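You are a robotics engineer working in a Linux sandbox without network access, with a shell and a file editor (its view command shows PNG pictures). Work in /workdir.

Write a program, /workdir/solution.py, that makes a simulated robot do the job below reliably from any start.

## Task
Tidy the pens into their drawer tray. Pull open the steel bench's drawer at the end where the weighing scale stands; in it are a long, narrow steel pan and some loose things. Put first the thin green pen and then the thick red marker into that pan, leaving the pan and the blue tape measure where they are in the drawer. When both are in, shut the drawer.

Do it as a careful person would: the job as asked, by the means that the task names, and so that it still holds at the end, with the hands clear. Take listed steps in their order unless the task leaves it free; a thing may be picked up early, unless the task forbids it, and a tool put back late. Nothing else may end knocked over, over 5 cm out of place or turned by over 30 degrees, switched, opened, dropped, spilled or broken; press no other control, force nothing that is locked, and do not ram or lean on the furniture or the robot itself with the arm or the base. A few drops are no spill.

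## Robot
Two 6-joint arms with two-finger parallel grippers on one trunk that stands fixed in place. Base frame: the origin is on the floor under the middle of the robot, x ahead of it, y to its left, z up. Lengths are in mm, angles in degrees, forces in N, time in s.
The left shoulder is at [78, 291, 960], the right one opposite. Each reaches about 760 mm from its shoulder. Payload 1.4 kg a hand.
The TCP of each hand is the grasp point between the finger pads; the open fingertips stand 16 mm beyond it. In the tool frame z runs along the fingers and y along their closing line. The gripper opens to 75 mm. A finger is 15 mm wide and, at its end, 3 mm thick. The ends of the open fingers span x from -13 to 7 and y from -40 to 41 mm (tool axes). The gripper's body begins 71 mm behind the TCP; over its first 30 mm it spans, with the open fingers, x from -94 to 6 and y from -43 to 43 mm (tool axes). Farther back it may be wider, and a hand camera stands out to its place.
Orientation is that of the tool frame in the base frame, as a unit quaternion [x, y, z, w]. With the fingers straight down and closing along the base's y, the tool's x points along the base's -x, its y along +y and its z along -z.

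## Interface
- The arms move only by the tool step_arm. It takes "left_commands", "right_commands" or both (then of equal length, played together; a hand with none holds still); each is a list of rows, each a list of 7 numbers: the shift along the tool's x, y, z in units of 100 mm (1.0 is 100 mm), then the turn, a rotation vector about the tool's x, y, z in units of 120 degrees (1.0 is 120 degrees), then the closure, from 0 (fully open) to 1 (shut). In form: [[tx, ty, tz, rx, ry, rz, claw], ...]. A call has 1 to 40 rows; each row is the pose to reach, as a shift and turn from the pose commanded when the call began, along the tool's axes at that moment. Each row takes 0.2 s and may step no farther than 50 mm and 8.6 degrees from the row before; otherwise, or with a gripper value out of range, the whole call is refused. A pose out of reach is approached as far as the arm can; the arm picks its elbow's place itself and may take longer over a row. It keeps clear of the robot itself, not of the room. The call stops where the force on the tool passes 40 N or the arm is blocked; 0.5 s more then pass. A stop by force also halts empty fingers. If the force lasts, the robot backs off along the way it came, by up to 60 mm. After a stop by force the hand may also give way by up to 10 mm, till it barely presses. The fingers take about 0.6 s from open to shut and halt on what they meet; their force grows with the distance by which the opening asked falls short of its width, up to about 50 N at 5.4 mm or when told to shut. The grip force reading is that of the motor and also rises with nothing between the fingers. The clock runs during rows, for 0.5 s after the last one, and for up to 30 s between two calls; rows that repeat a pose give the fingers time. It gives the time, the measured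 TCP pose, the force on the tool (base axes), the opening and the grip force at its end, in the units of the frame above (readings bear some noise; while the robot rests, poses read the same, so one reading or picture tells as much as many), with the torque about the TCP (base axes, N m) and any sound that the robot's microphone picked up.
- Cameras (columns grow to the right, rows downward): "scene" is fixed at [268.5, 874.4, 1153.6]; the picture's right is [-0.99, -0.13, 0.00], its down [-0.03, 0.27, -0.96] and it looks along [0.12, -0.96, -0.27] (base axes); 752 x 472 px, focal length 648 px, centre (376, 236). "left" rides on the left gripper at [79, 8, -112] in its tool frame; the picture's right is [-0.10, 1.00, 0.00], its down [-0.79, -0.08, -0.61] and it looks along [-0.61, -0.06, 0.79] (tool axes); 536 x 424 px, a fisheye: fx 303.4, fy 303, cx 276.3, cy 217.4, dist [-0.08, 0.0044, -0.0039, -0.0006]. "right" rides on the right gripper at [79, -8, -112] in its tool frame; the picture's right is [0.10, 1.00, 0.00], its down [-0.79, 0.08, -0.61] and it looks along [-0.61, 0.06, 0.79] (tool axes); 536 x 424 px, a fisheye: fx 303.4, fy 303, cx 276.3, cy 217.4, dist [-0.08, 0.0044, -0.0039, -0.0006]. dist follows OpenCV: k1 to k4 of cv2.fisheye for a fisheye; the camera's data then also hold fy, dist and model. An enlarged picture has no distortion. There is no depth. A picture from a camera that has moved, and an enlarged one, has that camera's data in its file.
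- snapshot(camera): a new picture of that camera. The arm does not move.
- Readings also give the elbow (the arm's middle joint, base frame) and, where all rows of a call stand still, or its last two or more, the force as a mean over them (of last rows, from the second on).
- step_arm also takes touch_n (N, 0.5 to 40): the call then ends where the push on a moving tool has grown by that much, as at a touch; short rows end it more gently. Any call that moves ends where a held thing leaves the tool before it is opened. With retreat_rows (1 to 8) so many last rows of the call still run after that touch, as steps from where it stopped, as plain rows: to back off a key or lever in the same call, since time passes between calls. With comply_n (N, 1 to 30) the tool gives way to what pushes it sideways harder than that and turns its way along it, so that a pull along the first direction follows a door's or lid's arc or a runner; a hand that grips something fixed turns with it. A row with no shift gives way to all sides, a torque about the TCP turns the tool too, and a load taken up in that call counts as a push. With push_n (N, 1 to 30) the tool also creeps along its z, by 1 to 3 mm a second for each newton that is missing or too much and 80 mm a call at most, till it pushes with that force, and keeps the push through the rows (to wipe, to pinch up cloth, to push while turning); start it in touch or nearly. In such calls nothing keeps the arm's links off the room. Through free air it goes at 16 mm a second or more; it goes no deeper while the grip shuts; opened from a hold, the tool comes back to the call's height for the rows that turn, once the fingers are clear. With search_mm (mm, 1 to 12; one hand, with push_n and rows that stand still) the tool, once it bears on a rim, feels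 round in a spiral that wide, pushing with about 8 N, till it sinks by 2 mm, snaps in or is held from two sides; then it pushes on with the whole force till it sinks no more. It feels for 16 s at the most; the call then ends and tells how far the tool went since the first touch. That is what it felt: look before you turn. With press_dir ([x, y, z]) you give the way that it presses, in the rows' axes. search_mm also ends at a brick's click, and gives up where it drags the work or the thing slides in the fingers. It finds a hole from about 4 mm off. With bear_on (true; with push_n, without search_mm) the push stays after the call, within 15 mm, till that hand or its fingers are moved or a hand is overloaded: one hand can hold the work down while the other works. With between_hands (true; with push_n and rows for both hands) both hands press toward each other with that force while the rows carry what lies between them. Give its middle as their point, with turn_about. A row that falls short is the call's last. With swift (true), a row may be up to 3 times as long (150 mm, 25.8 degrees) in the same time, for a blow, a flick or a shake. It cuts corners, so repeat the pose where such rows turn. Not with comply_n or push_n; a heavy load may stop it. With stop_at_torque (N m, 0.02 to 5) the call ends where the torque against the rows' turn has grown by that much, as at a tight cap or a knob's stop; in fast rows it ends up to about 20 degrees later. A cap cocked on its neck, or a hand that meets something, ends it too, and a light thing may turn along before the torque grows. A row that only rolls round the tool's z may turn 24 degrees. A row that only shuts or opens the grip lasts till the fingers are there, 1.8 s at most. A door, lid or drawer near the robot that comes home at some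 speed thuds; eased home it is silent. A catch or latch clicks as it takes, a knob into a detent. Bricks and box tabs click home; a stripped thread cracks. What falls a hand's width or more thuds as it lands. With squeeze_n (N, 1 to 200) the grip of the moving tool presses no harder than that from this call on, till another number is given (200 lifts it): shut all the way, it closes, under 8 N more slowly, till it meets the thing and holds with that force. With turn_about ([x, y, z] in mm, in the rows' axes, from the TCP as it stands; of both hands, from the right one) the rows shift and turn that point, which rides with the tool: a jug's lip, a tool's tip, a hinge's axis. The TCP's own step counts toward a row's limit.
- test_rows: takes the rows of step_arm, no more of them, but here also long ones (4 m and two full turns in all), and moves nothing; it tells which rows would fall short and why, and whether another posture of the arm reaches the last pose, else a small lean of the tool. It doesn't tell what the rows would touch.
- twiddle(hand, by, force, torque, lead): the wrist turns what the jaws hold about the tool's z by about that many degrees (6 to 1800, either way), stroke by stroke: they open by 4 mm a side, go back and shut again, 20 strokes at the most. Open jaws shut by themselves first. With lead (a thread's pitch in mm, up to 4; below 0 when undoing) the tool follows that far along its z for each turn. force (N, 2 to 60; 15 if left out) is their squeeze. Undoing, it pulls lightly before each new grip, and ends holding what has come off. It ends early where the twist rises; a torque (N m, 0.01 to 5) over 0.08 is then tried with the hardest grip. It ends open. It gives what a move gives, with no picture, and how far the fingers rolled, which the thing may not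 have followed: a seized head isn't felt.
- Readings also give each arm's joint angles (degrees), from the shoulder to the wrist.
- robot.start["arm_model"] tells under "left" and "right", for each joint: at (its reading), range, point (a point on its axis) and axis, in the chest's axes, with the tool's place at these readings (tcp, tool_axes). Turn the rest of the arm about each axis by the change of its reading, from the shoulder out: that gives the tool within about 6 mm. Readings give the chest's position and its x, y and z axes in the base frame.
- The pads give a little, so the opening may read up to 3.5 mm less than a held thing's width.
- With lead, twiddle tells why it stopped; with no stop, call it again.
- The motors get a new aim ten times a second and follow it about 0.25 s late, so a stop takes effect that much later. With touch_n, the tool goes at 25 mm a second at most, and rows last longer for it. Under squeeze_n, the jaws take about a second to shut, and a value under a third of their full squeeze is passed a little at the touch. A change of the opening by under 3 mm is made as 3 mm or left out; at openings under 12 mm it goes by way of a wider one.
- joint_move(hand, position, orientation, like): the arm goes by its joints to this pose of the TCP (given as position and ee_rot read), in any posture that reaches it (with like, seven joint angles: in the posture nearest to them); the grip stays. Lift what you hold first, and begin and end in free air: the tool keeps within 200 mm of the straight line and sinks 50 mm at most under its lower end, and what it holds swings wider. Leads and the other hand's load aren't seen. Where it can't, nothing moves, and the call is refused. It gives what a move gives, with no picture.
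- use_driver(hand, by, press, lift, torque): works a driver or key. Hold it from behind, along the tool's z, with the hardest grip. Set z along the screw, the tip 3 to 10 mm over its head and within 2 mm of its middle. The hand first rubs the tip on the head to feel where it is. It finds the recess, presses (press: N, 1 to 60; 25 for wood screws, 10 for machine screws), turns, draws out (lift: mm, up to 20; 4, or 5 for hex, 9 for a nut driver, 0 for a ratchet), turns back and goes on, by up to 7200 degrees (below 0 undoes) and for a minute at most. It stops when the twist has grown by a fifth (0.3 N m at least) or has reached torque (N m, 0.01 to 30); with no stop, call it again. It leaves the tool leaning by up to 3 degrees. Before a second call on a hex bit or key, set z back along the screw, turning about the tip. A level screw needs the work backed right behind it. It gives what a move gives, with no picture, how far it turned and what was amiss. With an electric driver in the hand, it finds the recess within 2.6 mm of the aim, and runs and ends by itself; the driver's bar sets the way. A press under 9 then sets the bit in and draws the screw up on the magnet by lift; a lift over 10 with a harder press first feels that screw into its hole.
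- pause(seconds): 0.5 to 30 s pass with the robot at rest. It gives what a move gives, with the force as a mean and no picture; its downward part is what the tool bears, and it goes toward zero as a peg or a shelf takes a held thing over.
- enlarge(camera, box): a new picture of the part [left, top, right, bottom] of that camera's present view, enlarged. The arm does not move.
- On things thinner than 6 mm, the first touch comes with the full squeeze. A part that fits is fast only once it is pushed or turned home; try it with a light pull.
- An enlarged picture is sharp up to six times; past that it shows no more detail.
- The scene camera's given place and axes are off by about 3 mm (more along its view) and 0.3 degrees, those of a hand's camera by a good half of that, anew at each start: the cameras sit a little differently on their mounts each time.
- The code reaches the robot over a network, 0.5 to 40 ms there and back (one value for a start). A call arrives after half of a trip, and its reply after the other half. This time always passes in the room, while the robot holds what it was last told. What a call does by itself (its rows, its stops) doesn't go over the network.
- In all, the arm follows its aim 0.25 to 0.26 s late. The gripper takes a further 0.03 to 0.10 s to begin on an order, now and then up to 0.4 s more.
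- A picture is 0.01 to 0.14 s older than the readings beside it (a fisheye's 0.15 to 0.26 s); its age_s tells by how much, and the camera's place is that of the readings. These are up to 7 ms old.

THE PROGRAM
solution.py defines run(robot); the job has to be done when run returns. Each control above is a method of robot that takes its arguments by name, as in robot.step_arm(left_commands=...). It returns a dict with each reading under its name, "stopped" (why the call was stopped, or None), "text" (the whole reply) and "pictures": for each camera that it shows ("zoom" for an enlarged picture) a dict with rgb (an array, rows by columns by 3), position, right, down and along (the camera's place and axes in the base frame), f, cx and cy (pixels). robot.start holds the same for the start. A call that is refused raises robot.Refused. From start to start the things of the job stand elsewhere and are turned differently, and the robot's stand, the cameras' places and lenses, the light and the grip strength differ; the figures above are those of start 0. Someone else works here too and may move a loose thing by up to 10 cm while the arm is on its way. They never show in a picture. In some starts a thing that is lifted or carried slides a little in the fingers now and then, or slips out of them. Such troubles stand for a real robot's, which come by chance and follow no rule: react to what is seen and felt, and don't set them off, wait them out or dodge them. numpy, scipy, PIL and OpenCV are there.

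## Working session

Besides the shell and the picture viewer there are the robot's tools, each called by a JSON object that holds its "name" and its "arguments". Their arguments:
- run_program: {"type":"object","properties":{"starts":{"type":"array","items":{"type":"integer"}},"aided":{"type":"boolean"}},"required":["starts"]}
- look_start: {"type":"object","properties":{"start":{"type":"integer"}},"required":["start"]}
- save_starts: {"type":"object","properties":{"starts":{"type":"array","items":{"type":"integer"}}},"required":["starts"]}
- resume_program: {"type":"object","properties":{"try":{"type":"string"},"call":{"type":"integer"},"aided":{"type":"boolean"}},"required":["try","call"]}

Start 0 reads:
t: 0.0
left_position: [295.1, 157.1, 992.5]
left_ee_rot: [0.002, 1.0, -0.004, 0.006]
left_wrist_force: [0.8, 0.8, 0.6]
left_ft_torque: [-0.05, -0.03, 0.01]
left_finger_gap: 75.0
left_grasp_force: 0.1
left_joint angles: [27.1, 8.2, 0.0, 92.8, 78.1, 89.9, 26.9]
left_elbow: [112.1, 274.0, 1221.0]
right_position: [306.1, -127.7, 990.6]
right_ee_rot: [-0.003, 1.0, -0.004, -0.006]
right_wrist_force: [0.6, 0.3, -0.4]
right_ft_torque: [-0.02, 0.0, 0.02]
right_finger_gap: 75.0
right_grasp_force: 0.0
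right_joint angles: [30.8, 15.2, 0.0, 85.0, 80.6, 90.1, 30.5]
right_elbow: [137.0, -253.9, 1214.8]
chest position: [-0.0, 0.2, 960.1]
chest axes: [[1.0, -0.0002, 0.0], [0.0002, 1.0, 0.0], [0.0, 0.0, 1.0]]
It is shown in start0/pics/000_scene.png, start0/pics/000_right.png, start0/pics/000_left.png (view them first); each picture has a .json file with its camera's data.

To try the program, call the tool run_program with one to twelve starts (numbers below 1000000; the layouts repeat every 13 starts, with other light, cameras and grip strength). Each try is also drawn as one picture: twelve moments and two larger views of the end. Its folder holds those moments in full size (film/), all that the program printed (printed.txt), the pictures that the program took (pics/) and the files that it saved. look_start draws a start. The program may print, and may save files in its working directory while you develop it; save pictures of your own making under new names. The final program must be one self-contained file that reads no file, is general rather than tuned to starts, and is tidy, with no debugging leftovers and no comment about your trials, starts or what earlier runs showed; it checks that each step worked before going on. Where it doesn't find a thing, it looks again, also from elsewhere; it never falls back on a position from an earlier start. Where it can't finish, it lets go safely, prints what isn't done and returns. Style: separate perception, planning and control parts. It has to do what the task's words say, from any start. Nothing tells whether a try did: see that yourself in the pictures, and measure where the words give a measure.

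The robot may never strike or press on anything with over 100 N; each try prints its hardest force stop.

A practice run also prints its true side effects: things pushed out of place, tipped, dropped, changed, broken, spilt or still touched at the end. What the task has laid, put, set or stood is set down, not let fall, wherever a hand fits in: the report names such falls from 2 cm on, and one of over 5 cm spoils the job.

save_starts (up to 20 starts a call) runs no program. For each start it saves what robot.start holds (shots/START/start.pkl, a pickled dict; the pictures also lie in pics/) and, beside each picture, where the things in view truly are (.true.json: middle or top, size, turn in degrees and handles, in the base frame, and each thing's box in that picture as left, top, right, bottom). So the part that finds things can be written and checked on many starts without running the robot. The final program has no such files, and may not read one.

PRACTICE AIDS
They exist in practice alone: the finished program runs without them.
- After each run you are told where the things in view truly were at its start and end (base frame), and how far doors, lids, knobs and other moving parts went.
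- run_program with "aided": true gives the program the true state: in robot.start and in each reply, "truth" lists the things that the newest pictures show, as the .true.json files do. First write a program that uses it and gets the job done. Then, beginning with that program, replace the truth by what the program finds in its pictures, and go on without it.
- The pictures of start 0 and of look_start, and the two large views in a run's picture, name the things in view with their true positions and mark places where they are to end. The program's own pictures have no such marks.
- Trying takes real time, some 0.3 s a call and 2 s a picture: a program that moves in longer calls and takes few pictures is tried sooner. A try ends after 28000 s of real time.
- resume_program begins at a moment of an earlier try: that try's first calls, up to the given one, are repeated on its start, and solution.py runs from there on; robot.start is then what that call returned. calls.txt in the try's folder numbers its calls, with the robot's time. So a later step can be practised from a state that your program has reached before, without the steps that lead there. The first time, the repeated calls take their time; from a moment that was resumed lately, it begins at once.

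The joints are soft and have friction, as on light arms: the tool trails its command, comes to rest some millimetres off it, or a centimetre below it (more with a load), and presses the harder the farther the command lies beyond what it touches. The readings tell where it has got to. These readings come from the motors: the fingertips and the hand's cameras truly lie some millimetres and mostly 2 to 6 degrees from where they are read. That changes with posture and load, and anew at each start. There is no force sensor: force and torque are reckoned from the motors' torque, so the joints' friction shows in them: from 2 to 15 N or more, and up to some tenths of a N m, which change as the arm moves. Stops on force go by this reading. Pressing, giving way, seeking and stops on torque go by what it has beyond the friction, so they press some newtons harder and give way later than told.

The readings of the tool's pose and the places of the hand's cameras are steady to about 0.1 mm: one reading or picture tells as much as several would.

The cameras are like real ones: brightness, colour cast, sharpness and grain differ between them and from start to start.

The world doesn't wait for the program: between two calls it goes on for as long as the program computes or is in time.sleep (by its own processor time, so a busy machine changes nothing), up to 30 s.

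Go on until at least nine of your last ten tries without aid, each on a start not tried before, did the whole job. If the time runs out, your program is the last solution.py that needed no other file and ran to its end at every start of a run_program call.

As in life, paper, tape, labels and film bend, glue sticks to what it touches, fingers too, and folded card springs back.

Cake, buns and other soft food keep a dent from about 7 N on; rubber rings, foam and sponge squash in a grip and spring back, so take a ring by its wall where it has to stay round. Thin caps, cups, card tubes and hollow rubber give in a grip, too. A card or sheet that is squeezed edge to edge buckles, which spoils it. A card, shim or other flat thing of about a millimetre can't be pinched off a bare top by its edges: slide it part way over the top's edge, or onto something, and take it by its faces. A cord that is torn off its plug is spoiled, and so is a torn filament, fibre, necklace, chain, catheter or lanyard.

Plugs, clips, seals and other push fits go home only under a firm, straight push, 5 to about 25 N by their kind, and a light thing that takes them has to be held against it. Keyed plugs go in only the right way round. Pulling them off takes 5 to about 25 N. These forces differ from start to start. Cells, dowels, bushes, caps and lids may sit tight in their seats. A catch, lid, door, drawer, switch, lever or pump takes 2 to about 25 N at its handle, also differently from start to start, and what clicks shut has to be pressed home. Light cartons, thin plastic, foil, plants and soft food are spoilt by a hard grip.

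```bash
cd /workdir; ls -laR . | head -50; cat start0/pics/*.json; nproc; python3 -V; pip list 2>/dev/null
```

```text
.:
total 16
drwxr-xr-x  4 agent agent 4096 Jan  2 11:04 .
drwxr-xr-x 22 root  root  4096 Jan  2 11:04 ..
drwxr-xr-x  2 agent agent 4096 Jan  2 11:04 pics
drwxr-xr-x  3 agent agent 4096 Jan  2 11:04 start0

./pics:
total 8
drwxr-xr-x 2 agent agent 4096 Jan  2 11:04 .
drwxr-xr-x 4 agent agent 4096 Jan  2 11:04 ..

./start0:
total 12
drwxr-xr-x 3 agent agent 4096 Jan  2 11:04 .
drwxr-xr-x 4 agent agent 4096 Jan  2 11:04 ..
drwxr-xr-x 2 agent agent 4096 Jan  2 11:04 pics

./start0/pics:
total 1140
drwxr-xr-x 2 agent agent   4096 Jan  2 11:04 .
drwxr-xr-x 3 agent agent   4096 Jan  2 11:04 ..
-rw-r--r-- 1 agent agent    267 Jan  1  1970 000_left.json
-rw-r--r-- 1 agent agent 277617 Jan  1  1970 000_left.png
-rw-r--r-- 1 agent agent    273 Jan  1  1970 000_right.json
-rw-r--r-- 1 agent agent 346407 Jan  1  1970 000_right.png
-rw-r--r-- 1 agent agent    197 Jan  1  1970 000_scene.json
-rw-r--r-- 1 agent agent 517555 Jan  1  1970 000_scene.png
{"position": [215.7, 165.3, 1104.8], "right": [0.1, 0.995, -0.0074], "down": [0.78, -0.0738, 0.6215], "along": [0.6177, -0.0679, -0.7834], "f": 303.4, "cx": 276.3, "cy": 217.4, "fy": 303.0, "dist": [-0.08, 0.0044, -0.0039, -0.0006], "model": "fisheye", "age_s": 0.21}{"position": [228.5, -134.8, 1104.6], "right": [-0.1028, 0.9946, -0.0071], "down": [0.7944, 0.0864, 0.6013], "along": [0.5987, 0.0562, -0.799], "f": 303.4, "cx": 276.3, "cy": 217.4, "fy": 303.0, "dist": [-0.08, 0.0044, -0.0039, -0.0006], "model": "fisheye", "age_s": 0.194}{"position": [268.5, 874.4, 1153.6], "right": [-0.9917, -0.1284, 0.0], "down": [-0.0345, 0.2663, -0.9633], "along": [0.1237, -0.9553, -0.2685], "f": 648.4, "cx": 376.0, "cy": 236.0, "age_s": 0.076}2
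Python 3.13.15
```

View /workdir/start0/pics/000_scene.png

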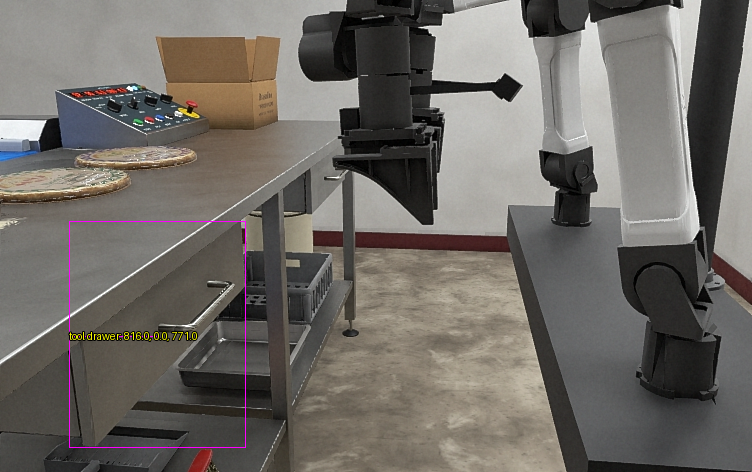

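View /workdir/start0/pics/000_left.png

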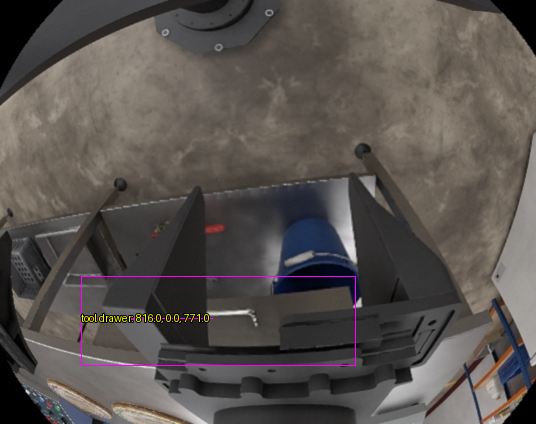

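View /workdir/start0/pics/000_right.png

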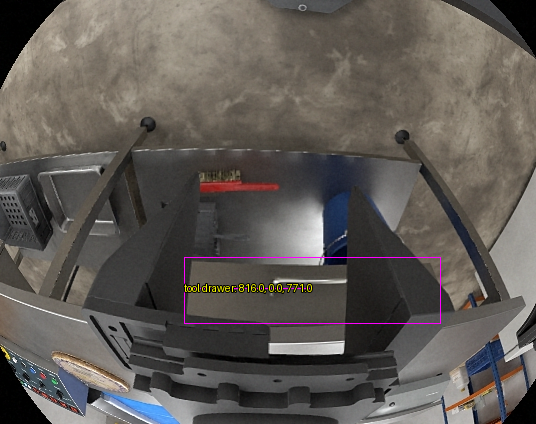

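{"name": "save_starts", "arguments": {"starts": [0,1,2,3,4,5,6,7,8,9,10,11,12]}}

```text
shots/0: start.pkl, pics/000_scene.true.json, pics/000_right.true.json, pics/000_left.true.json
shots/1: start.pkl, pics/000_scene.true.json, pics/000_right.true.json, pics/000_left.true.json
shots/2: start.pkl, pics/000_scene.true.json, pics/000_right.true.json, pics/000_left.true.json
shots/3: start.pkl, pics/000_scene.true.json, pics/000_right.true.json, pics/000_left.true.json
shots/4: start.pkl, pics/000_scene.true.json, pics/000_right.true.json, pics/000_left.true.json
shots/5: start.pkl, pics/000_scene.true.json, pics/000_right.true.json, pics/000_left.true.json
shots/6: start.pkl, pics/000_scene.true.json, pics/000_right.true.json, pics/000_left.true.json
shots/7: start.pkl, pics/000_scene.true.json, pics/000_right.true.json, pics/000_left.true.json
shots/8: start.pkl, pics/000_scene.true.json, pics/000_right.true.json, pics/000_left.true.json
shots/9: start.pkl, pics/000_scene.true.json, pics/000_right.true.json, pics/000_left.true.json
shots/10: start.pkl, pics/000_scene.true.json, pics/000_right.true.json, pics/000_left.true.json
shots/11: start.pkl, pics/000_scene.true.json, pics/000_right.true.json, pics/000_left.true.json
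shots/12: start.pkl, pics/000_scene.true.json, pics/000_right.true.json, pics/000_left.true.json
```

{"name": "look_start", "arguments": {"start": 1}}

```text
t: 0.0
left_position: [309.6, 120.5, 991.8]
left_ee_rot: [0.002, 1.0, -0.004, -0.001]
left_wrist_force: [-0.1, 0.1, -0.2]
left_ft_torque: [-0.01, 0.0, 0.01]
left_finger_gap: 75.0
left_grasp_force: 0.0
left_joint angles: [31.2, 15.8, 0.0, 83.9, 80.2, 89.5, 31.0]
left_elbow: [139.0, 252.0, 1214.1]
right_position: [252.4, -101.2, 1026.4]
right_ee_rot: [-0.001, 1.0, 0.004, -0.002]
right_wrist_force: [0.2, -0.2, 0.4]
right_ft_torque: [-0.01, -0.02, -0.04]
right_finger_gap: 75.0
right_grasp_force: 0.1
right_joint angles: [39.8, 8.7, 0.0, 84.6, 86.5, 89.5, 39.7]
right_elbow: [106.1, -260.8, 1220.9]
chest position: [-0.1, -0.0, 959.9]
chest axes: [[1.0, -0.0002, 0.0], [0.0002, 1.0, 0.0], [0.0, 0.0, 1.0]]
pictures: runs/002_start1/pics/000_scene.png, runs/002_start1/pics/000_right.png, runs/002_start1/pics/000_left.png
```

```bash
cd /workdir; ls shots/0 shots/0/pics; for i in 0 1 2 3 4 5 6 7 8 9 10 11 12; do echo $i; cat shots/$i/pics/000_scene.true.json; echo; cat shots/$i/pics/000_scene.json; echo; done; python3 -c "
import pickle
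s=pickle.load(open('shots/0/start.pkl','rb'))
for k,v in s.items():
    if k!='pictures': print(k,':',v)
print({k:list(v.keys()) for k,v in s['pictures'].items()})
"; python3 -c "import numpy, scipy, cv2, PIL; print(numpy.__version__, scipy.__version__, cv2.__version__, PIL.__version__)"
```

```text
shots/0:
pics
start.pkl

shots/0/pics:
000_left.json
000_left.png
000_left.true.json
000_right.json
000_right.png
000_right.true.json
000_scene.json
000_scene.png
000_scene.true.json
0
{"time_s": 0.0, "things": [{"name": "tool drawer", "centre": [816.0, 0.0, 771.0], "handles": [[626.0, 0.0, 790.0]], "moves": "slides", "axis": [-1.0, 0.0, 0.0], "now": 0.0, "shut_open": [0.0, 380.0], "box": [69, 221, 245, 447]}]}
{"position": [268.5, 874.4, 1153.6], "right": [-0.9917, -0.1284, 0.0], "down": [-0.0345, 0.2663, -0.9633], "along": [0.1237, -0.9553, -0.2685], "f": 648.4, "cx": 376.0, "cy": 236.0, "age_s": 0.076}
1
{"time_s": 0.0, "things": [{"name": "tool drawer", "centre": [816.0, -50.0, 771.0], "handles": [[626.0, -50.0, 790.0]], "moves": "slides", "axis": [-1.0, 0.0, 0.0], "now": 0.0, "shut_open": [0.0, 380.0], "box": [281, 229, 360, 297]}]}
{"position": [-466.5, 1945.2, 1320.8], "right": [-0.9052, -0.4251, 0.0], "down": [-0.0788, 0.1678, -0.9827], "along": [0.4177, -0.8895, -0.1854], "f": 648.4, "cx": 376.0, "cy": 236.0, "age_s": 0.023}
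2
{"time_s": 0.0, "things": [{"name": "tool drawer", "centre": [866.0, -50.0, 771.0], "handles": [[676.0, -50.0, 790.0]], "moves": "slides", "axis": [-1.0, 0.0, 0.0], "now": 0.0, "shut_open": [0.0, 380.0], "box": [136, 235, 356, 394]}]}
{"position": [52.4, 790.0, 1081.1], "right": [-0.8732, -0.4874, 0.0], "down": [-0.0818, 0.1466, -0.9858], "along": [0.4804, -0.8608, -0.1679], "f": 648.4, "cx": 376.0, "cy": 236.0, "age_s": 0.074}
3
{"time_s": 0.0, "things": [{"name": "tool drawer", "centre": [816.0, -50.0, 771.0], "handles": [[626.0, -50.0, 790.0]], "moves": "slides", "axis": [-1.0, 0.0, 0.0], "now": 0.0, "shut_open": [0.0, 380.0], "box": [488, 233, 722, 437]}]}
{"position": [-32.3, -851.5, 1249.5], "right": [0.9241, -0.3822, 0.0], "down": [-0.1166, -0.2819, -0.9523], "along": [0.364, 0.88, -0.3051], "f": 648.4, "cx": 376.0, "cy": 236.0, "age_s": 0.048}
4
{"time_s": 0.0, "things": [{"name": "tool drawer", "centre": [866.0, -50.0, 771.0], "handles": [[676.0, -50.0, 790.0]], "moves": "slides", "axis": [-1.0, 0.0, 0.0], "now": 0.0, "shut_open": [0.0, 380.0], "box": [89, 222, 325, 392]}]}
{"position": [23.0, 747.5, 1111.0], "right": [-0.8797, -0.4755, 0.0], "down": [-0.1042, 0.1927, -0.9757], "along": [0.464, -0.8584, -0.219], "f": 648.4, "cx": 376.0, "cy": 236.0, "age_s": 0.023}
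5
{"time_s": 0.0, "things": [{"name": "tool drawer", "centre": [816.0, -100.0, 771.0], "handles": [[626.0, -100.0, 790.0]], "moves": "slides", "axis": [-1.0, 0.0, 0.0], "now": 0.0, "shut_open": [0.0, 380.0], "box": [499, 218, 717, 462]}]}
{"position": [95.3, -880.8, 1315.3], "right": [0.9579, -0.2872, 0.0], "down": [-0.1132, -0.3776, -0.919], "along": [0.2639, 0.8803, -0.3942], "f": 648.4, "cx": 376.0, "cy": 236.0, "age_s": 0.079}
6
{"time_s": 0.0, "things": [{"name": "tool drawer", "centre": [816.0, -50.0, 771.0], "handles": [[626.0, -50.0, 790.0]], "moves": "slides", "axis": [-1.0, 0.0, 0.0], "now": 0.0, "shut_open": [0.0, 380.0], "box": [489, 242, 745, 435]}]}
{"position": [-57.2, -828.1, 1170.1], "right": [0.9119, -0.4105, 0.0], "down": [-0.0933, -0.2072, -0.9738], "along": [0.3998, 0.888, -0.2272], "f": 648.4, "cx": 376.0, "cy": 236.0, "age_s": 0.041}
7
{"time_s": 0.0, "things": [{"name": "tool drawer", "centre": [866.0, -100.0, 771.0], "handles": [[676.0, -100.0, 790.0]], "moves": "slides", "axis": [-1.0, 0.0, 0.0], "now": 0.0, "shut_open": [0.0, 380.0], "box": [438, 251, 658, 431]}]}
{"position": [65.2, -945.3, 1131.0], "right": [0.9067, -0.4219, 0.0], "down": [-0.0788, -0.1694, -0.9824], "along": [0.4144, 0.8907, -0.1868], "f": 648.4, "cx": 376.0, "cy": 236.0, "age_s": 0.07}
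8
{"time_s": 0.0, "things": [{"name": "tool drawer", "centre": [816.0, -50.0, 771.0], "handles": [[626.0, -50.0, 790.0]], "moves": "slides", "axis": [-1.0, 0.0, 0.0], "now": 0.0, "shut_open": [0.0, 380.0], "box": [57, 235, 203, 465]}]}
{"position": [348.0, 859.5, 1150.3], "right": [-0.9999, 0.0141, 0.0], "down": [0.0035, 0.2512, -0.9679], "along": [-0.0137, -0.9678, -0.2512], "f": 648.4, "cx": 376.0, "cy": 236.0, "age_s": 0.094}
9
{"time_s": 0.0, "things": [{"name": "tool drawer", "centre": [816.0, -50.0, 771.0], "handles": [[626.0, -50.0, 790.0]], "moves": "slides", "axis": [-1.0, 0.0, 0.0], "now": 0.0, "shut_open": [0.0, 380.0], "box": [486, 265, 741, 439]}]}
{"position": [-80.3, -848.1, 1096.4], "right": [0.9041, -0.4273, 0.0], "down": [-0.0608, -0.1287, -0.9898], "along": [0.4229, 0.8949, -0.1424], "f": 648.4, "cx": 376.0, "cy": 236.0, "age_s": 0.086}
10
{"time_s": 0.0, "things": [{"name": "tool drawer", "centre": [866.0, -100.0, 771.0], "handles": [[676.0, -100.0, 790.0]], "moves": "slides", "axis": [-1.0, 0.0, 0.0], "now": 0.0, "shut_open": [0.0, 380.0], "box": [545, 270, 638, 472]}]}
{"position": [536.5, -1001.3, 1244.5], "right": [0.9892, 0.1465, 0.0], "down": [0.0437, -0.2954, -0.9544], "along": [-0.1398, 0.9441, -0.2986], "f": 648.4, "cx": 376.0, "cy": 236.0, "age_s": 0.078}
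11
{"time_s": 0.0, "things": [{"name": "tool drawer", "centre": [866.0, -50.0, 771.0], "handles": [[676.0, -50.0, 790.0]], "moves": "slides", "axis": [-1.0, 0.0, 0.0], "now": 0.0, "shut_open": [0.0, 380.0], "box": [133, 233, 279, 367]}]}
{"position": [-13.3, 1132.3, 1206.7], "right": [-0.9517, -0.3071, 0.0], "down": [-0.0659, 0.2043, -0.9767], "along": [0.3, -0.9295, -0.2146], "f": 648.4, "cx": 376.0, "cy": 236.0, "age_s": 0.134}
12
{"time_s": 0.0, "things": [{"name": "tool drawer", "centre": [816.0, -50.0, 771.0], "handles": [[626.0, -50.0, 790.0]], "moves": "slides", "axis": [-1.0, 0.0, 0.0], "now": 0.0, "shut_open": [0.0, 380.0], "box": [502, 224, 720, 445]}]}
{"position": [38.2, -869.4, 1294.1], "right": [0.9501, -0.3121, 0.0], "down": [-0.1098, -0.3344, -0.936], "along": [0.2921, 0.8893, -0.352], "f": 648.4, "cx": 376.0, "cy": 236.0, "age_s": 0.09}
stopped : None
text : t: 0.0
left_position: [295.1, 157.1, 992.5]
left_ee_rot: [0.002, 1.0, -0.004, 0.006]
left_wrist_force: [0.8, 0.8, 0.6]
left_ft_torque: [-0.05, -0.03, 0.01]
left_finger_gap: 75.0
left_grasp_force: 0.1
left_joint angles: [27.1, 8.2, 0.0, 92.8, 78.1, 89.9, 26.9]
left_elbow: [112.1, 274.0, 1221.0]
right_position: [306.1, -127.7, 990.6]
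right_ee_rot: [-0.003, 1.0, -0.004, -0.006]
right_wrist_force: [0.6, 0.3, -0.4]
right_ft_torque: [-0.02, 0.0, 0.02]
right_finger_gap: 75.0
right_grasp_force: 0.0
right_joint angles: [30.8, 15.2, 0.0, 85.0, 80.6, 90.1, 30.5]
right_elbow: [137.0, -253.9, 1214.8]
chest position: [-0.0, 0.2, 960.1]
chest axes: [[1.0, -0.0002, 0.0], [0.0002, 1.0, 0.0], [0.0, 0.0, 1.0]]
t : 0.0
left_position : [295.1, 157.1, 992.5]
left_ee_rot : [0.002, 1.0, -0.004, 0.006]
left_wrist_force : [0.8, 0.8, 0.6]
left_ft_torque : [-0.05, -0.03, 0.01]
left_finger_gap : 75.0
left_grasp_force : 0.1
left_joint angles : [27.1, 8.2, 0.0, 92.8, 78.1, 89.9, 26.9]
left_elbow : [112.1, 274.0, 1221.0]
right_position : [306.1, -127.7, 990.6]
right_ee_rot : [-0.003, 1.0, -0.004, -0.006]
right_wrist_force : [0.6, 0.3, -0.4]
right_ft_torque : [-0.02, 0.0, 0.02]
right_finger_gap : 75.0
right_grasp_force : 0.0
right_joint angles : [30.8, 15.2, 0.0, 85.0, 80.6, 90.1, 30.5]
right_elbow : [137.0, -253.9, 1214.8]
chest position : [-0.0, 0.2, 960.1]
chest axes : [[1.0, -0.0002, 0.0], [0.0002, 1.0, 0.0], [0.0, 0.0, 1.0]]
arm_model : {'left': {'at': [27.07, 8.24, 0.0, 92.79, 78.09, 89.87, 26.89], 'range': [[-148.0, 173.0], [-88.0, 118.0], [0.0, 0.0], [2.0, 175.0], [-88.0, 88.0], [2.0, 178.0], [-118.0, 118.0]], 'point': [[60.0, 300.0, -40.9], [77.8, 290.9, 0.0], [77.8, 290.9, 0.0], [111.5, 273.7, 261.3], [335.9, 159.0, 273.3], [372.1, 140.5, 199.9], [337.3, 158.2, 164.0]], 'axis': [[0.0, 0.0, -1.0], [0.455, 0.8905, 0.0], [0.0, 0.0, 0.0], [0.455, 0.8905, 0.0], [0.455, 0.8905, 0.0], [0.8904, -0.455, 0.0153], [-0.0126, 0.009, 0.9999]], 'slides': [False, False, False, False, False, False, False], 'tcp': [295.0, 157.2, 32.5], 'tool_axes': [[-0.9999, 0.0029, -0.0127], [0.0031, 1.0, -0.0089], [0.0126, -0.009, -0.9999]]}, 'right':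 {'at': [30.79, 15.22, 0.0, 84.98, 80.64, 90.1, 30.52], 'range': [[-148.0, 173.0], [-88.0, 118.0], [0.0, 0.0], [2.0, 175.0], [-88.0, 88.0], [2.0, 178.0], [-118.0, 118.0]], 'point': [[60.0, -300.0, -40.9], [77.2, -289.7, 0.0], [77.2, -289.7, 0.0], [136.7, -254.3, 254.7], [353.0, -125.4, 270.4], [386.0, -105.7, 195.8], [351.7, -126.3, 161.1]], 'axis': [[0.0, 0.0, 1.0], [-0.5119, 0.8591, 0.0], [0.0, 0.0, 0.0], [-0.5119, 0.8591, 0.0], [-0.5119, 0.8591, 0.0], [-0.859, -0.5118, 0.0146], [-0.0116, -0.0089, -0.9999]], 'slides': [False, False, False, False, False, False, False], 'tcp': [306.1, -127.7, 30.7], 'tool_axes': [[-0.9999, -0.0047, 0.0117], [-0.0048, 1.0, -0.0089], [-0.0116, -0.0089, -0.9999]]}}
{'scene': ['position', 'right', 'down', 'along', 'f', 'cx', 'cy', 'age_s', 'rgb'], 'right': ['position', 'right', 'down', 'along', 'f', 'cx', 'cy', 'fy', 'dist', 'model', 'age_s', 'rgb'], 'left': ['position', 'right', 'down', 'along', 'f', 'cx', 'cy', 'fy', 'dist', 'model', 'age_s', 'rgb']}
2.3.5 1.16.1 4.12.0 12.3.0
```

```bash
cd /workdir; mkdir -p dev; python3 -c "
import cv2, numpy as np
ims=[cv2.resize(cv2.imread(f'shots/{i}/pics/000_scene.png'),(500,314)) for i in range(13)]
ims+= [np.zeros_like(ims[0])]*3
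for i,m in enumerate(ims[:13]): cv2.putText(m,str(i),(5,20),0,0.7,(0,255,255),2)
cv2.imwrite('dev/m.png',np.vstack([np.hstack(ims[r*4:r*4+4]) for r in range(4)]))
"
```

```text
(no output)
```

View /workdir/dev/m.png

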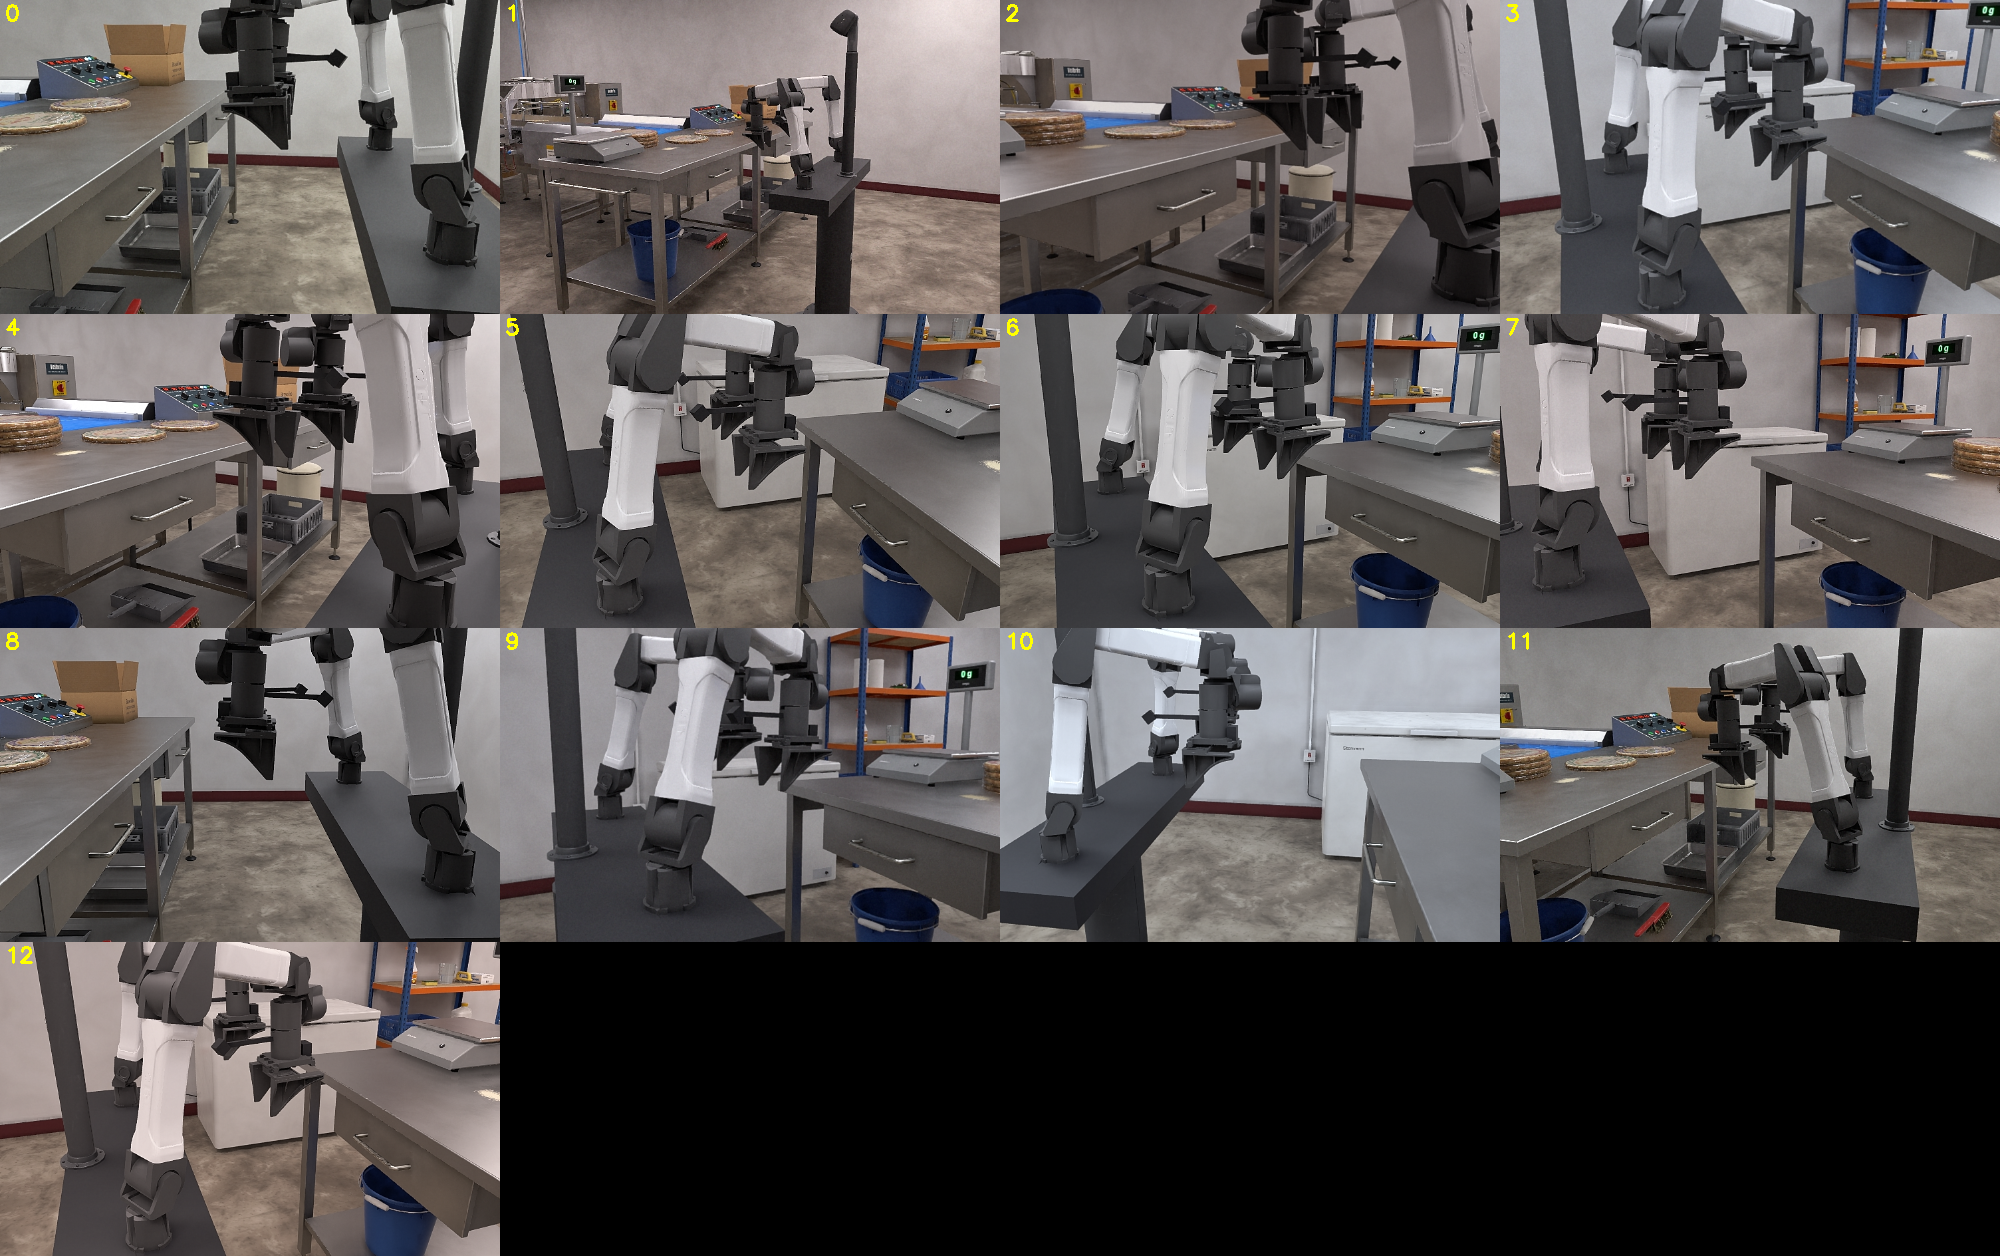

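```bash
cd /workdir; python3 -c "
import cv2, numpy as np
ims=[]
for i in range(1,7):
  for c in ('left','right'):
    m=cv2.imread(f'shots/{i}/pics/000_{c}.png'); cv2.putText(m,str(i)+c,(5,20),0,0.7,(0,255,255),2); ims.append(m)
cv2.imwrite('dev/m.png',np.vstack([np.hstack(ims[r*4:r*4+4]) for r in range(3)]))
import pickle
for i in range(13):
  s=pickle.load(open(f'shots/{i}/start.pkl','rb'))
  print(i,s['left_position'],s['right_position'],s['chest position'],s['chest axes'][0], s['arm_model']['left']['point'][0], s['pictures']['left']['f'], s['pictures']['left']['cx'], s['pictures']['right']['cx'])
"; cat shots/1/pics/000_left.true.json
```

```text
0 [295.1, 157.1, 992.5] [306.1, -127.7, 990.6] [-0.0, 0.2, 960.1] [1.0, -0.0002, 0.0] [60.0, 300.0, -40.9] 303.4 276.3 276.3
1 [309.6, 120.5, 991.8] [252.4, -101.2, 1026.4] [-0.1, -0.0, 959.9] [1.0, -0.0002, 0.0] [60.0, 300.0, -40.9] 303.4 276.3 276.3
2 [303.7, 135.1, 991.7] [309.4, -125.0, 992.0] [-0.1, 0.0, 960.1] [1.0, -0.0002, 0.0] [60.0, 300.0, -40.9] 303.4 276.3 276.3
3 [303.5, 137.0, 991.4] [291.5, -159.6, 990.8] [0.2, 0.2, 960.1] [1.0, -0.0002, 0.0] [60.0, 300.0, -40.9] 303.4 276.3 276.3
4 [308.0, 124.7, 991.3] [258.5, -89.1, 991.0] [-0.0, -0.2, 960.0] [1.0, -0.0002, 0.0] [60.0, 300.0, -40.9] 303.4 276.3 276.3
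5 [313.7, 110.4, 992.1] [296.0, -157.4, 991.9] [0.1, 0.0, 960.0] [1.0, -0.0002, 0.0] [60.0, 300.0, -40.9] 303.4 276.3 276.3
6 [303.2, 141.5, 991.6] [303.7, -134.4, 991.0] [0.1, 0.1, 960.0] [1.0, -0.0002, 0.0] [60.0, 300.0, -40.9] 303.4 276.3 276.3
7 [265.3, 62.6, 992.1] [283.2, -176.1, 990.8] [-0.0, -0.0, 959.9] [1.0, -0.0002, 0.0] [60.0, 300.0, -40.9] 303.4 276.3 276.3
8 [308.8, 119.4, 991.5] [304.9, -134.2, 991.3] [-0.1, -0.0, 960.0] [1.0, -0.0002, 0.0] [60.0, 300.0, -40.9] 303.4 276.3 276.3
9 [262.1, 80.1, 1014.7] [310.7, -118.9, 991.5] [0.1, -0.0, 960.0] [1.0, -0.0002, 0.0] [60.0, 300.0, -40.9] 303.4 276.3 276.3
10 [253.2, 97.6, 1016.8] [293.3, -157.9, 991.2] [-0.1, 0.1, 959.6] [1.0, -0.0002, 0.0] [60.0, 300.0, -40.9] 303.4 276.3 276.3
11 [315.3, 113.8, 993.0] [294.2, -154.3, 1017.7] [-0.1, -0.1, 960.0] [1.0, -0.0002, 0.0] [60.0, 300.0, -40.9] 303.4 276.3 276.3
12 [297.5, 147.8, 1029.1] [307.9, -138.5, 994.8] [0.1, 0.0, 960.1] [1.0, -0.0002, 0.0] [60.0, 300.0, -40.9] 303.4 276.3 276.3
{"time_s": 0.0, "things": [{"name": "tool drawer", "centre": [816.0, -50.0, 771.0], "handles": [[626.0, -50.0, 790.0]], "moves": "slides", "axis": [-1.0, 0.0, 0.0], "now": 0.0, "shut_open": [0.0, 380.0], "box": [80, 266, 354, 337]}]}
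```

View /workdir/dev/m.png

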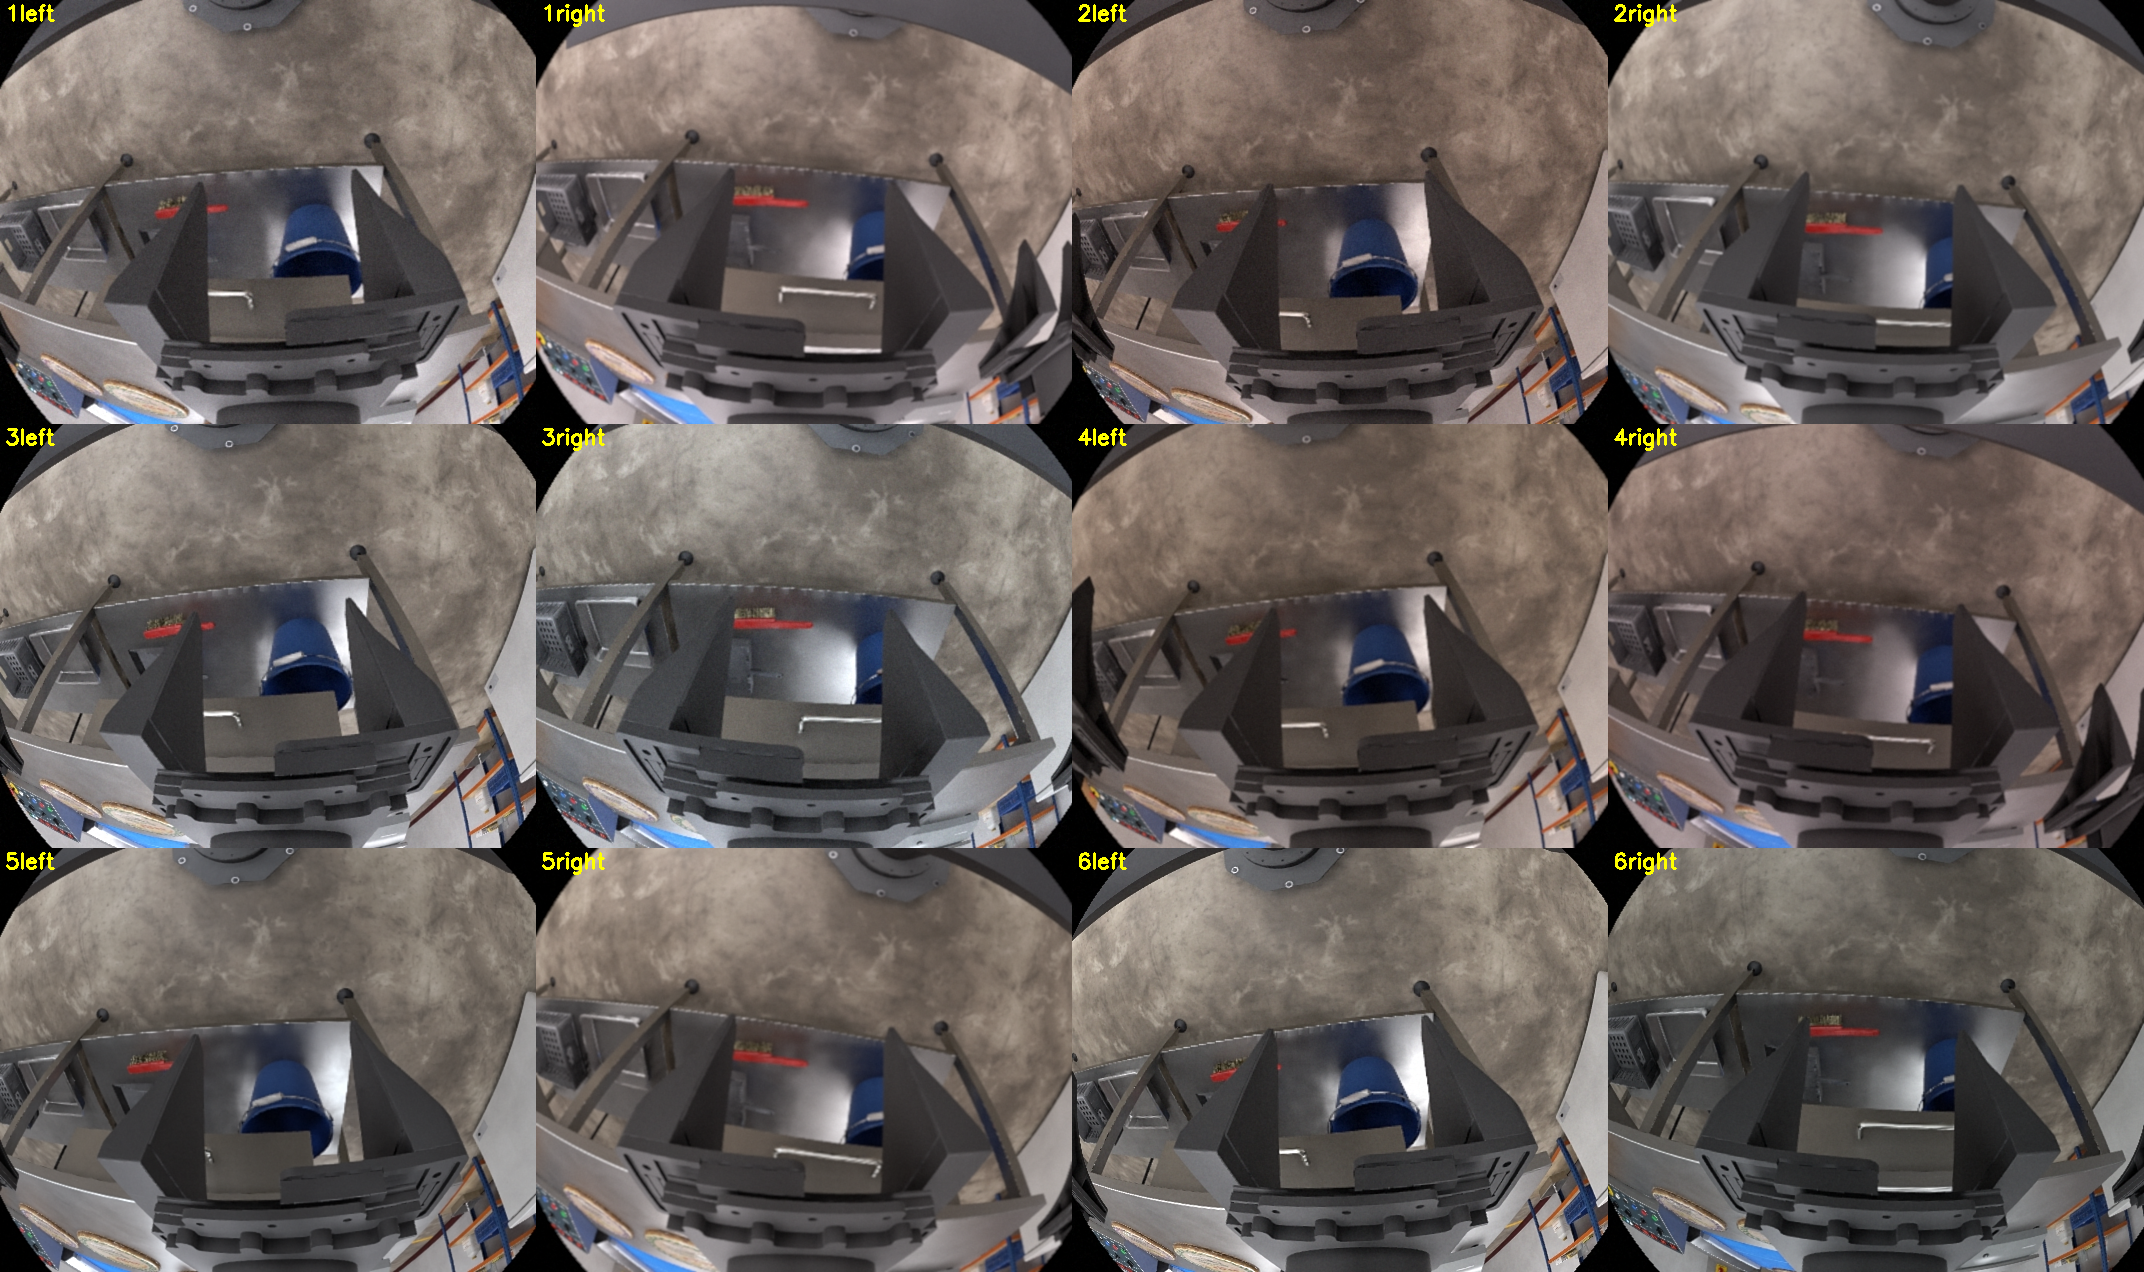

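View /workdir/shots/1/pics/000_scene.png

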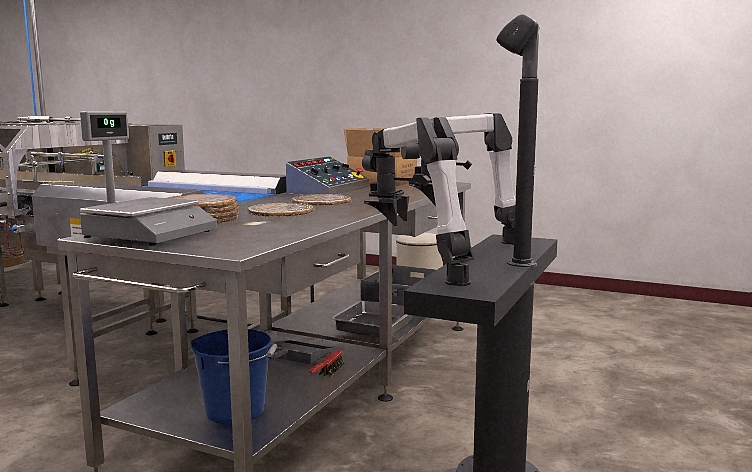

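View /workdir/shots/4/pics/000_scene.png

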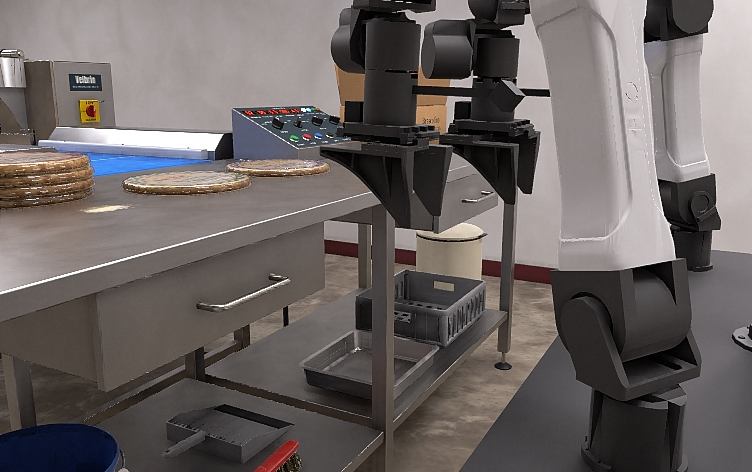

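```bash
cd /workdir; cat > dev/lib.py <<'EOF'
import numpy as np, cv2, pickle, json
from scipy.spatial.transform import Rotation as Rot
from scipy.optimize import least_squares
np.set_printoptions(precision=2, suppress=True, linewidth=200)
def load(i): return pickle.load(open(f'/workdir/shots/{i}/start.pkl','rb'))
class Kin:
    def __init__(s, start, side):
        m=start['arm_model'][side]
        s.at=np.array(m['at']); s.rng=np.array(m['range']); s.pt=np.array(m['point'])+[0,0,960]; s.ax=np.array(m['axis'])
        s.tcp=np.array(m['tcp'])+[0,0,960]; s.R=Rot.from_matrix(np.array(m['tool_axes']).T).as_matrix()
        s.idx=[0,1,3,4,5,6]
    def fk(s,q,pts=False):
        R=np.eye(3); t=np.zeros(3); P=[]
        for i in s.idx:
            P.append(R@s.pt[i]+t)
            a=s.ax[i]/np.linalg.norm(s.ax[i])
            r=Rot.from_rotvec(a*np.radians(q[i]-s.at[i])).as_matrix()
            t=t+R@(s.pt[i]-r@s.pt[i]); R=R@r
        if pts: return np.array(P)
        return R@s.tcp+t, R@s.R
    def ik(s,p,R,q0=None):
        q0=s.at if q0 is None else q0
        def full(x):
            q=np.zeros(7); q[s.idx]=x; return q
        def f(x):
            pp,RR=s.fk(full(x)); return np.r_[pp-p, 200*Rot.from_matrix(RR@R.T).as_rotvec()]
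        lo,hi=s.rng[s.idx].T
        r=least_squares(f,np.clip(q0[s.idx],lo+.1,hi-.1),bounds=(lo,hi))
        return full(r.x), np.linalg.norm(r.fun)
def camR(c): return np.array([c['right'],c['down'],c['along']]).T
def proj(c,P):
    X=(np.atleast_2d(P)-c['position'])@camR(c)
    if c.get('model')=='fisheye':
        r=np.hypot(X[:,0],X[:,1]); th=np.arctan2(r,X[:,2]); k=c['dist']
        td=th*(1+k[0]*th**2+k[1]*th**4+k[2]*th**6+k[3]*th**8)
        return np.c_[c['cx']+c['f']*td*X[:,0]/r, c['cy']+c['fy']*td*X[:,1]/r]
    return np.c_[c['cx']+c['f']*X[:,0]/X[:,2], c['cy']+c['f']*X[:,1]/X[:,2]]
def ray(c,uv):
    uv=np.atleast_2d(np.array(uv,float))
    x=(uv[:,0]-c['cx'])/c['f']; y=(uv[:,1]-c['cy'])/c.get('fy',c['f'])
    if c.get('model')=='fisheye':
        td=np.hypot(x,y); th=td.copy(); k=c['dist']
        for _ in range(20): th=td/(1+k[0]*th**2+k[1]*th**4+k[2]*th**6+k[3]*th**8)
        d=np.c_[np.sin(th)*x/td,np.sin(th)*y/td,np.cos(th)]
    else:
        d=np.c_[x,y,np.ones_like(x)]; d/=np.linalg.norm(d,axis=1)[:,None]
    return d@camR(c).T
def hit(c,uv,axis,val):
    d=ray(c,uv); p=np.array(c['position']); return p+d*((val-p[axis])/d[:,axis])[:,None]
EOF
cat > dev/t1.py <<'EOF'
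import sys; sys.path.insert(0,'dev')
from lib import *
s=load(4); im=s['pictures']['scene']['rgb']
cv2.imwrite('dev/m.png',cv2.resize(im[150:420,0:400,::-1],None,fx=4,fy=4,interpolation=cv2.INTER_CUBIC))
k=Kin(s,'right'); P=k.fk(k.at,True); print(P, np.linalg.norm(np.diff(P,axis=0),axis=1))
print((P-k.tcp)@k.R)
EOF
python3 dev/t1.py
```

```text
[[  60.  -300.   919.1]
 [  75.  -286.8  960. ]
 [ 112.1 -254.5 1219.4]
 [ 301.7  -88.6 1231.5]
 [ 331.6  -62.5 1157.6]
 [ 302.1  -88.6 1122.2]] [ 45.52 264.02 252.22  83.88  52.96]
[[ 199.37 -210.79   71.22]
 [ 184.15 -197.68   30.38]
 [ 145.71 -165.82 -228.88]
 [ -44.2    -0.23 -240.28]
 [ -73.77   25.94 -166.27]
 [ -44.06   -0.06 -130.98]]
```

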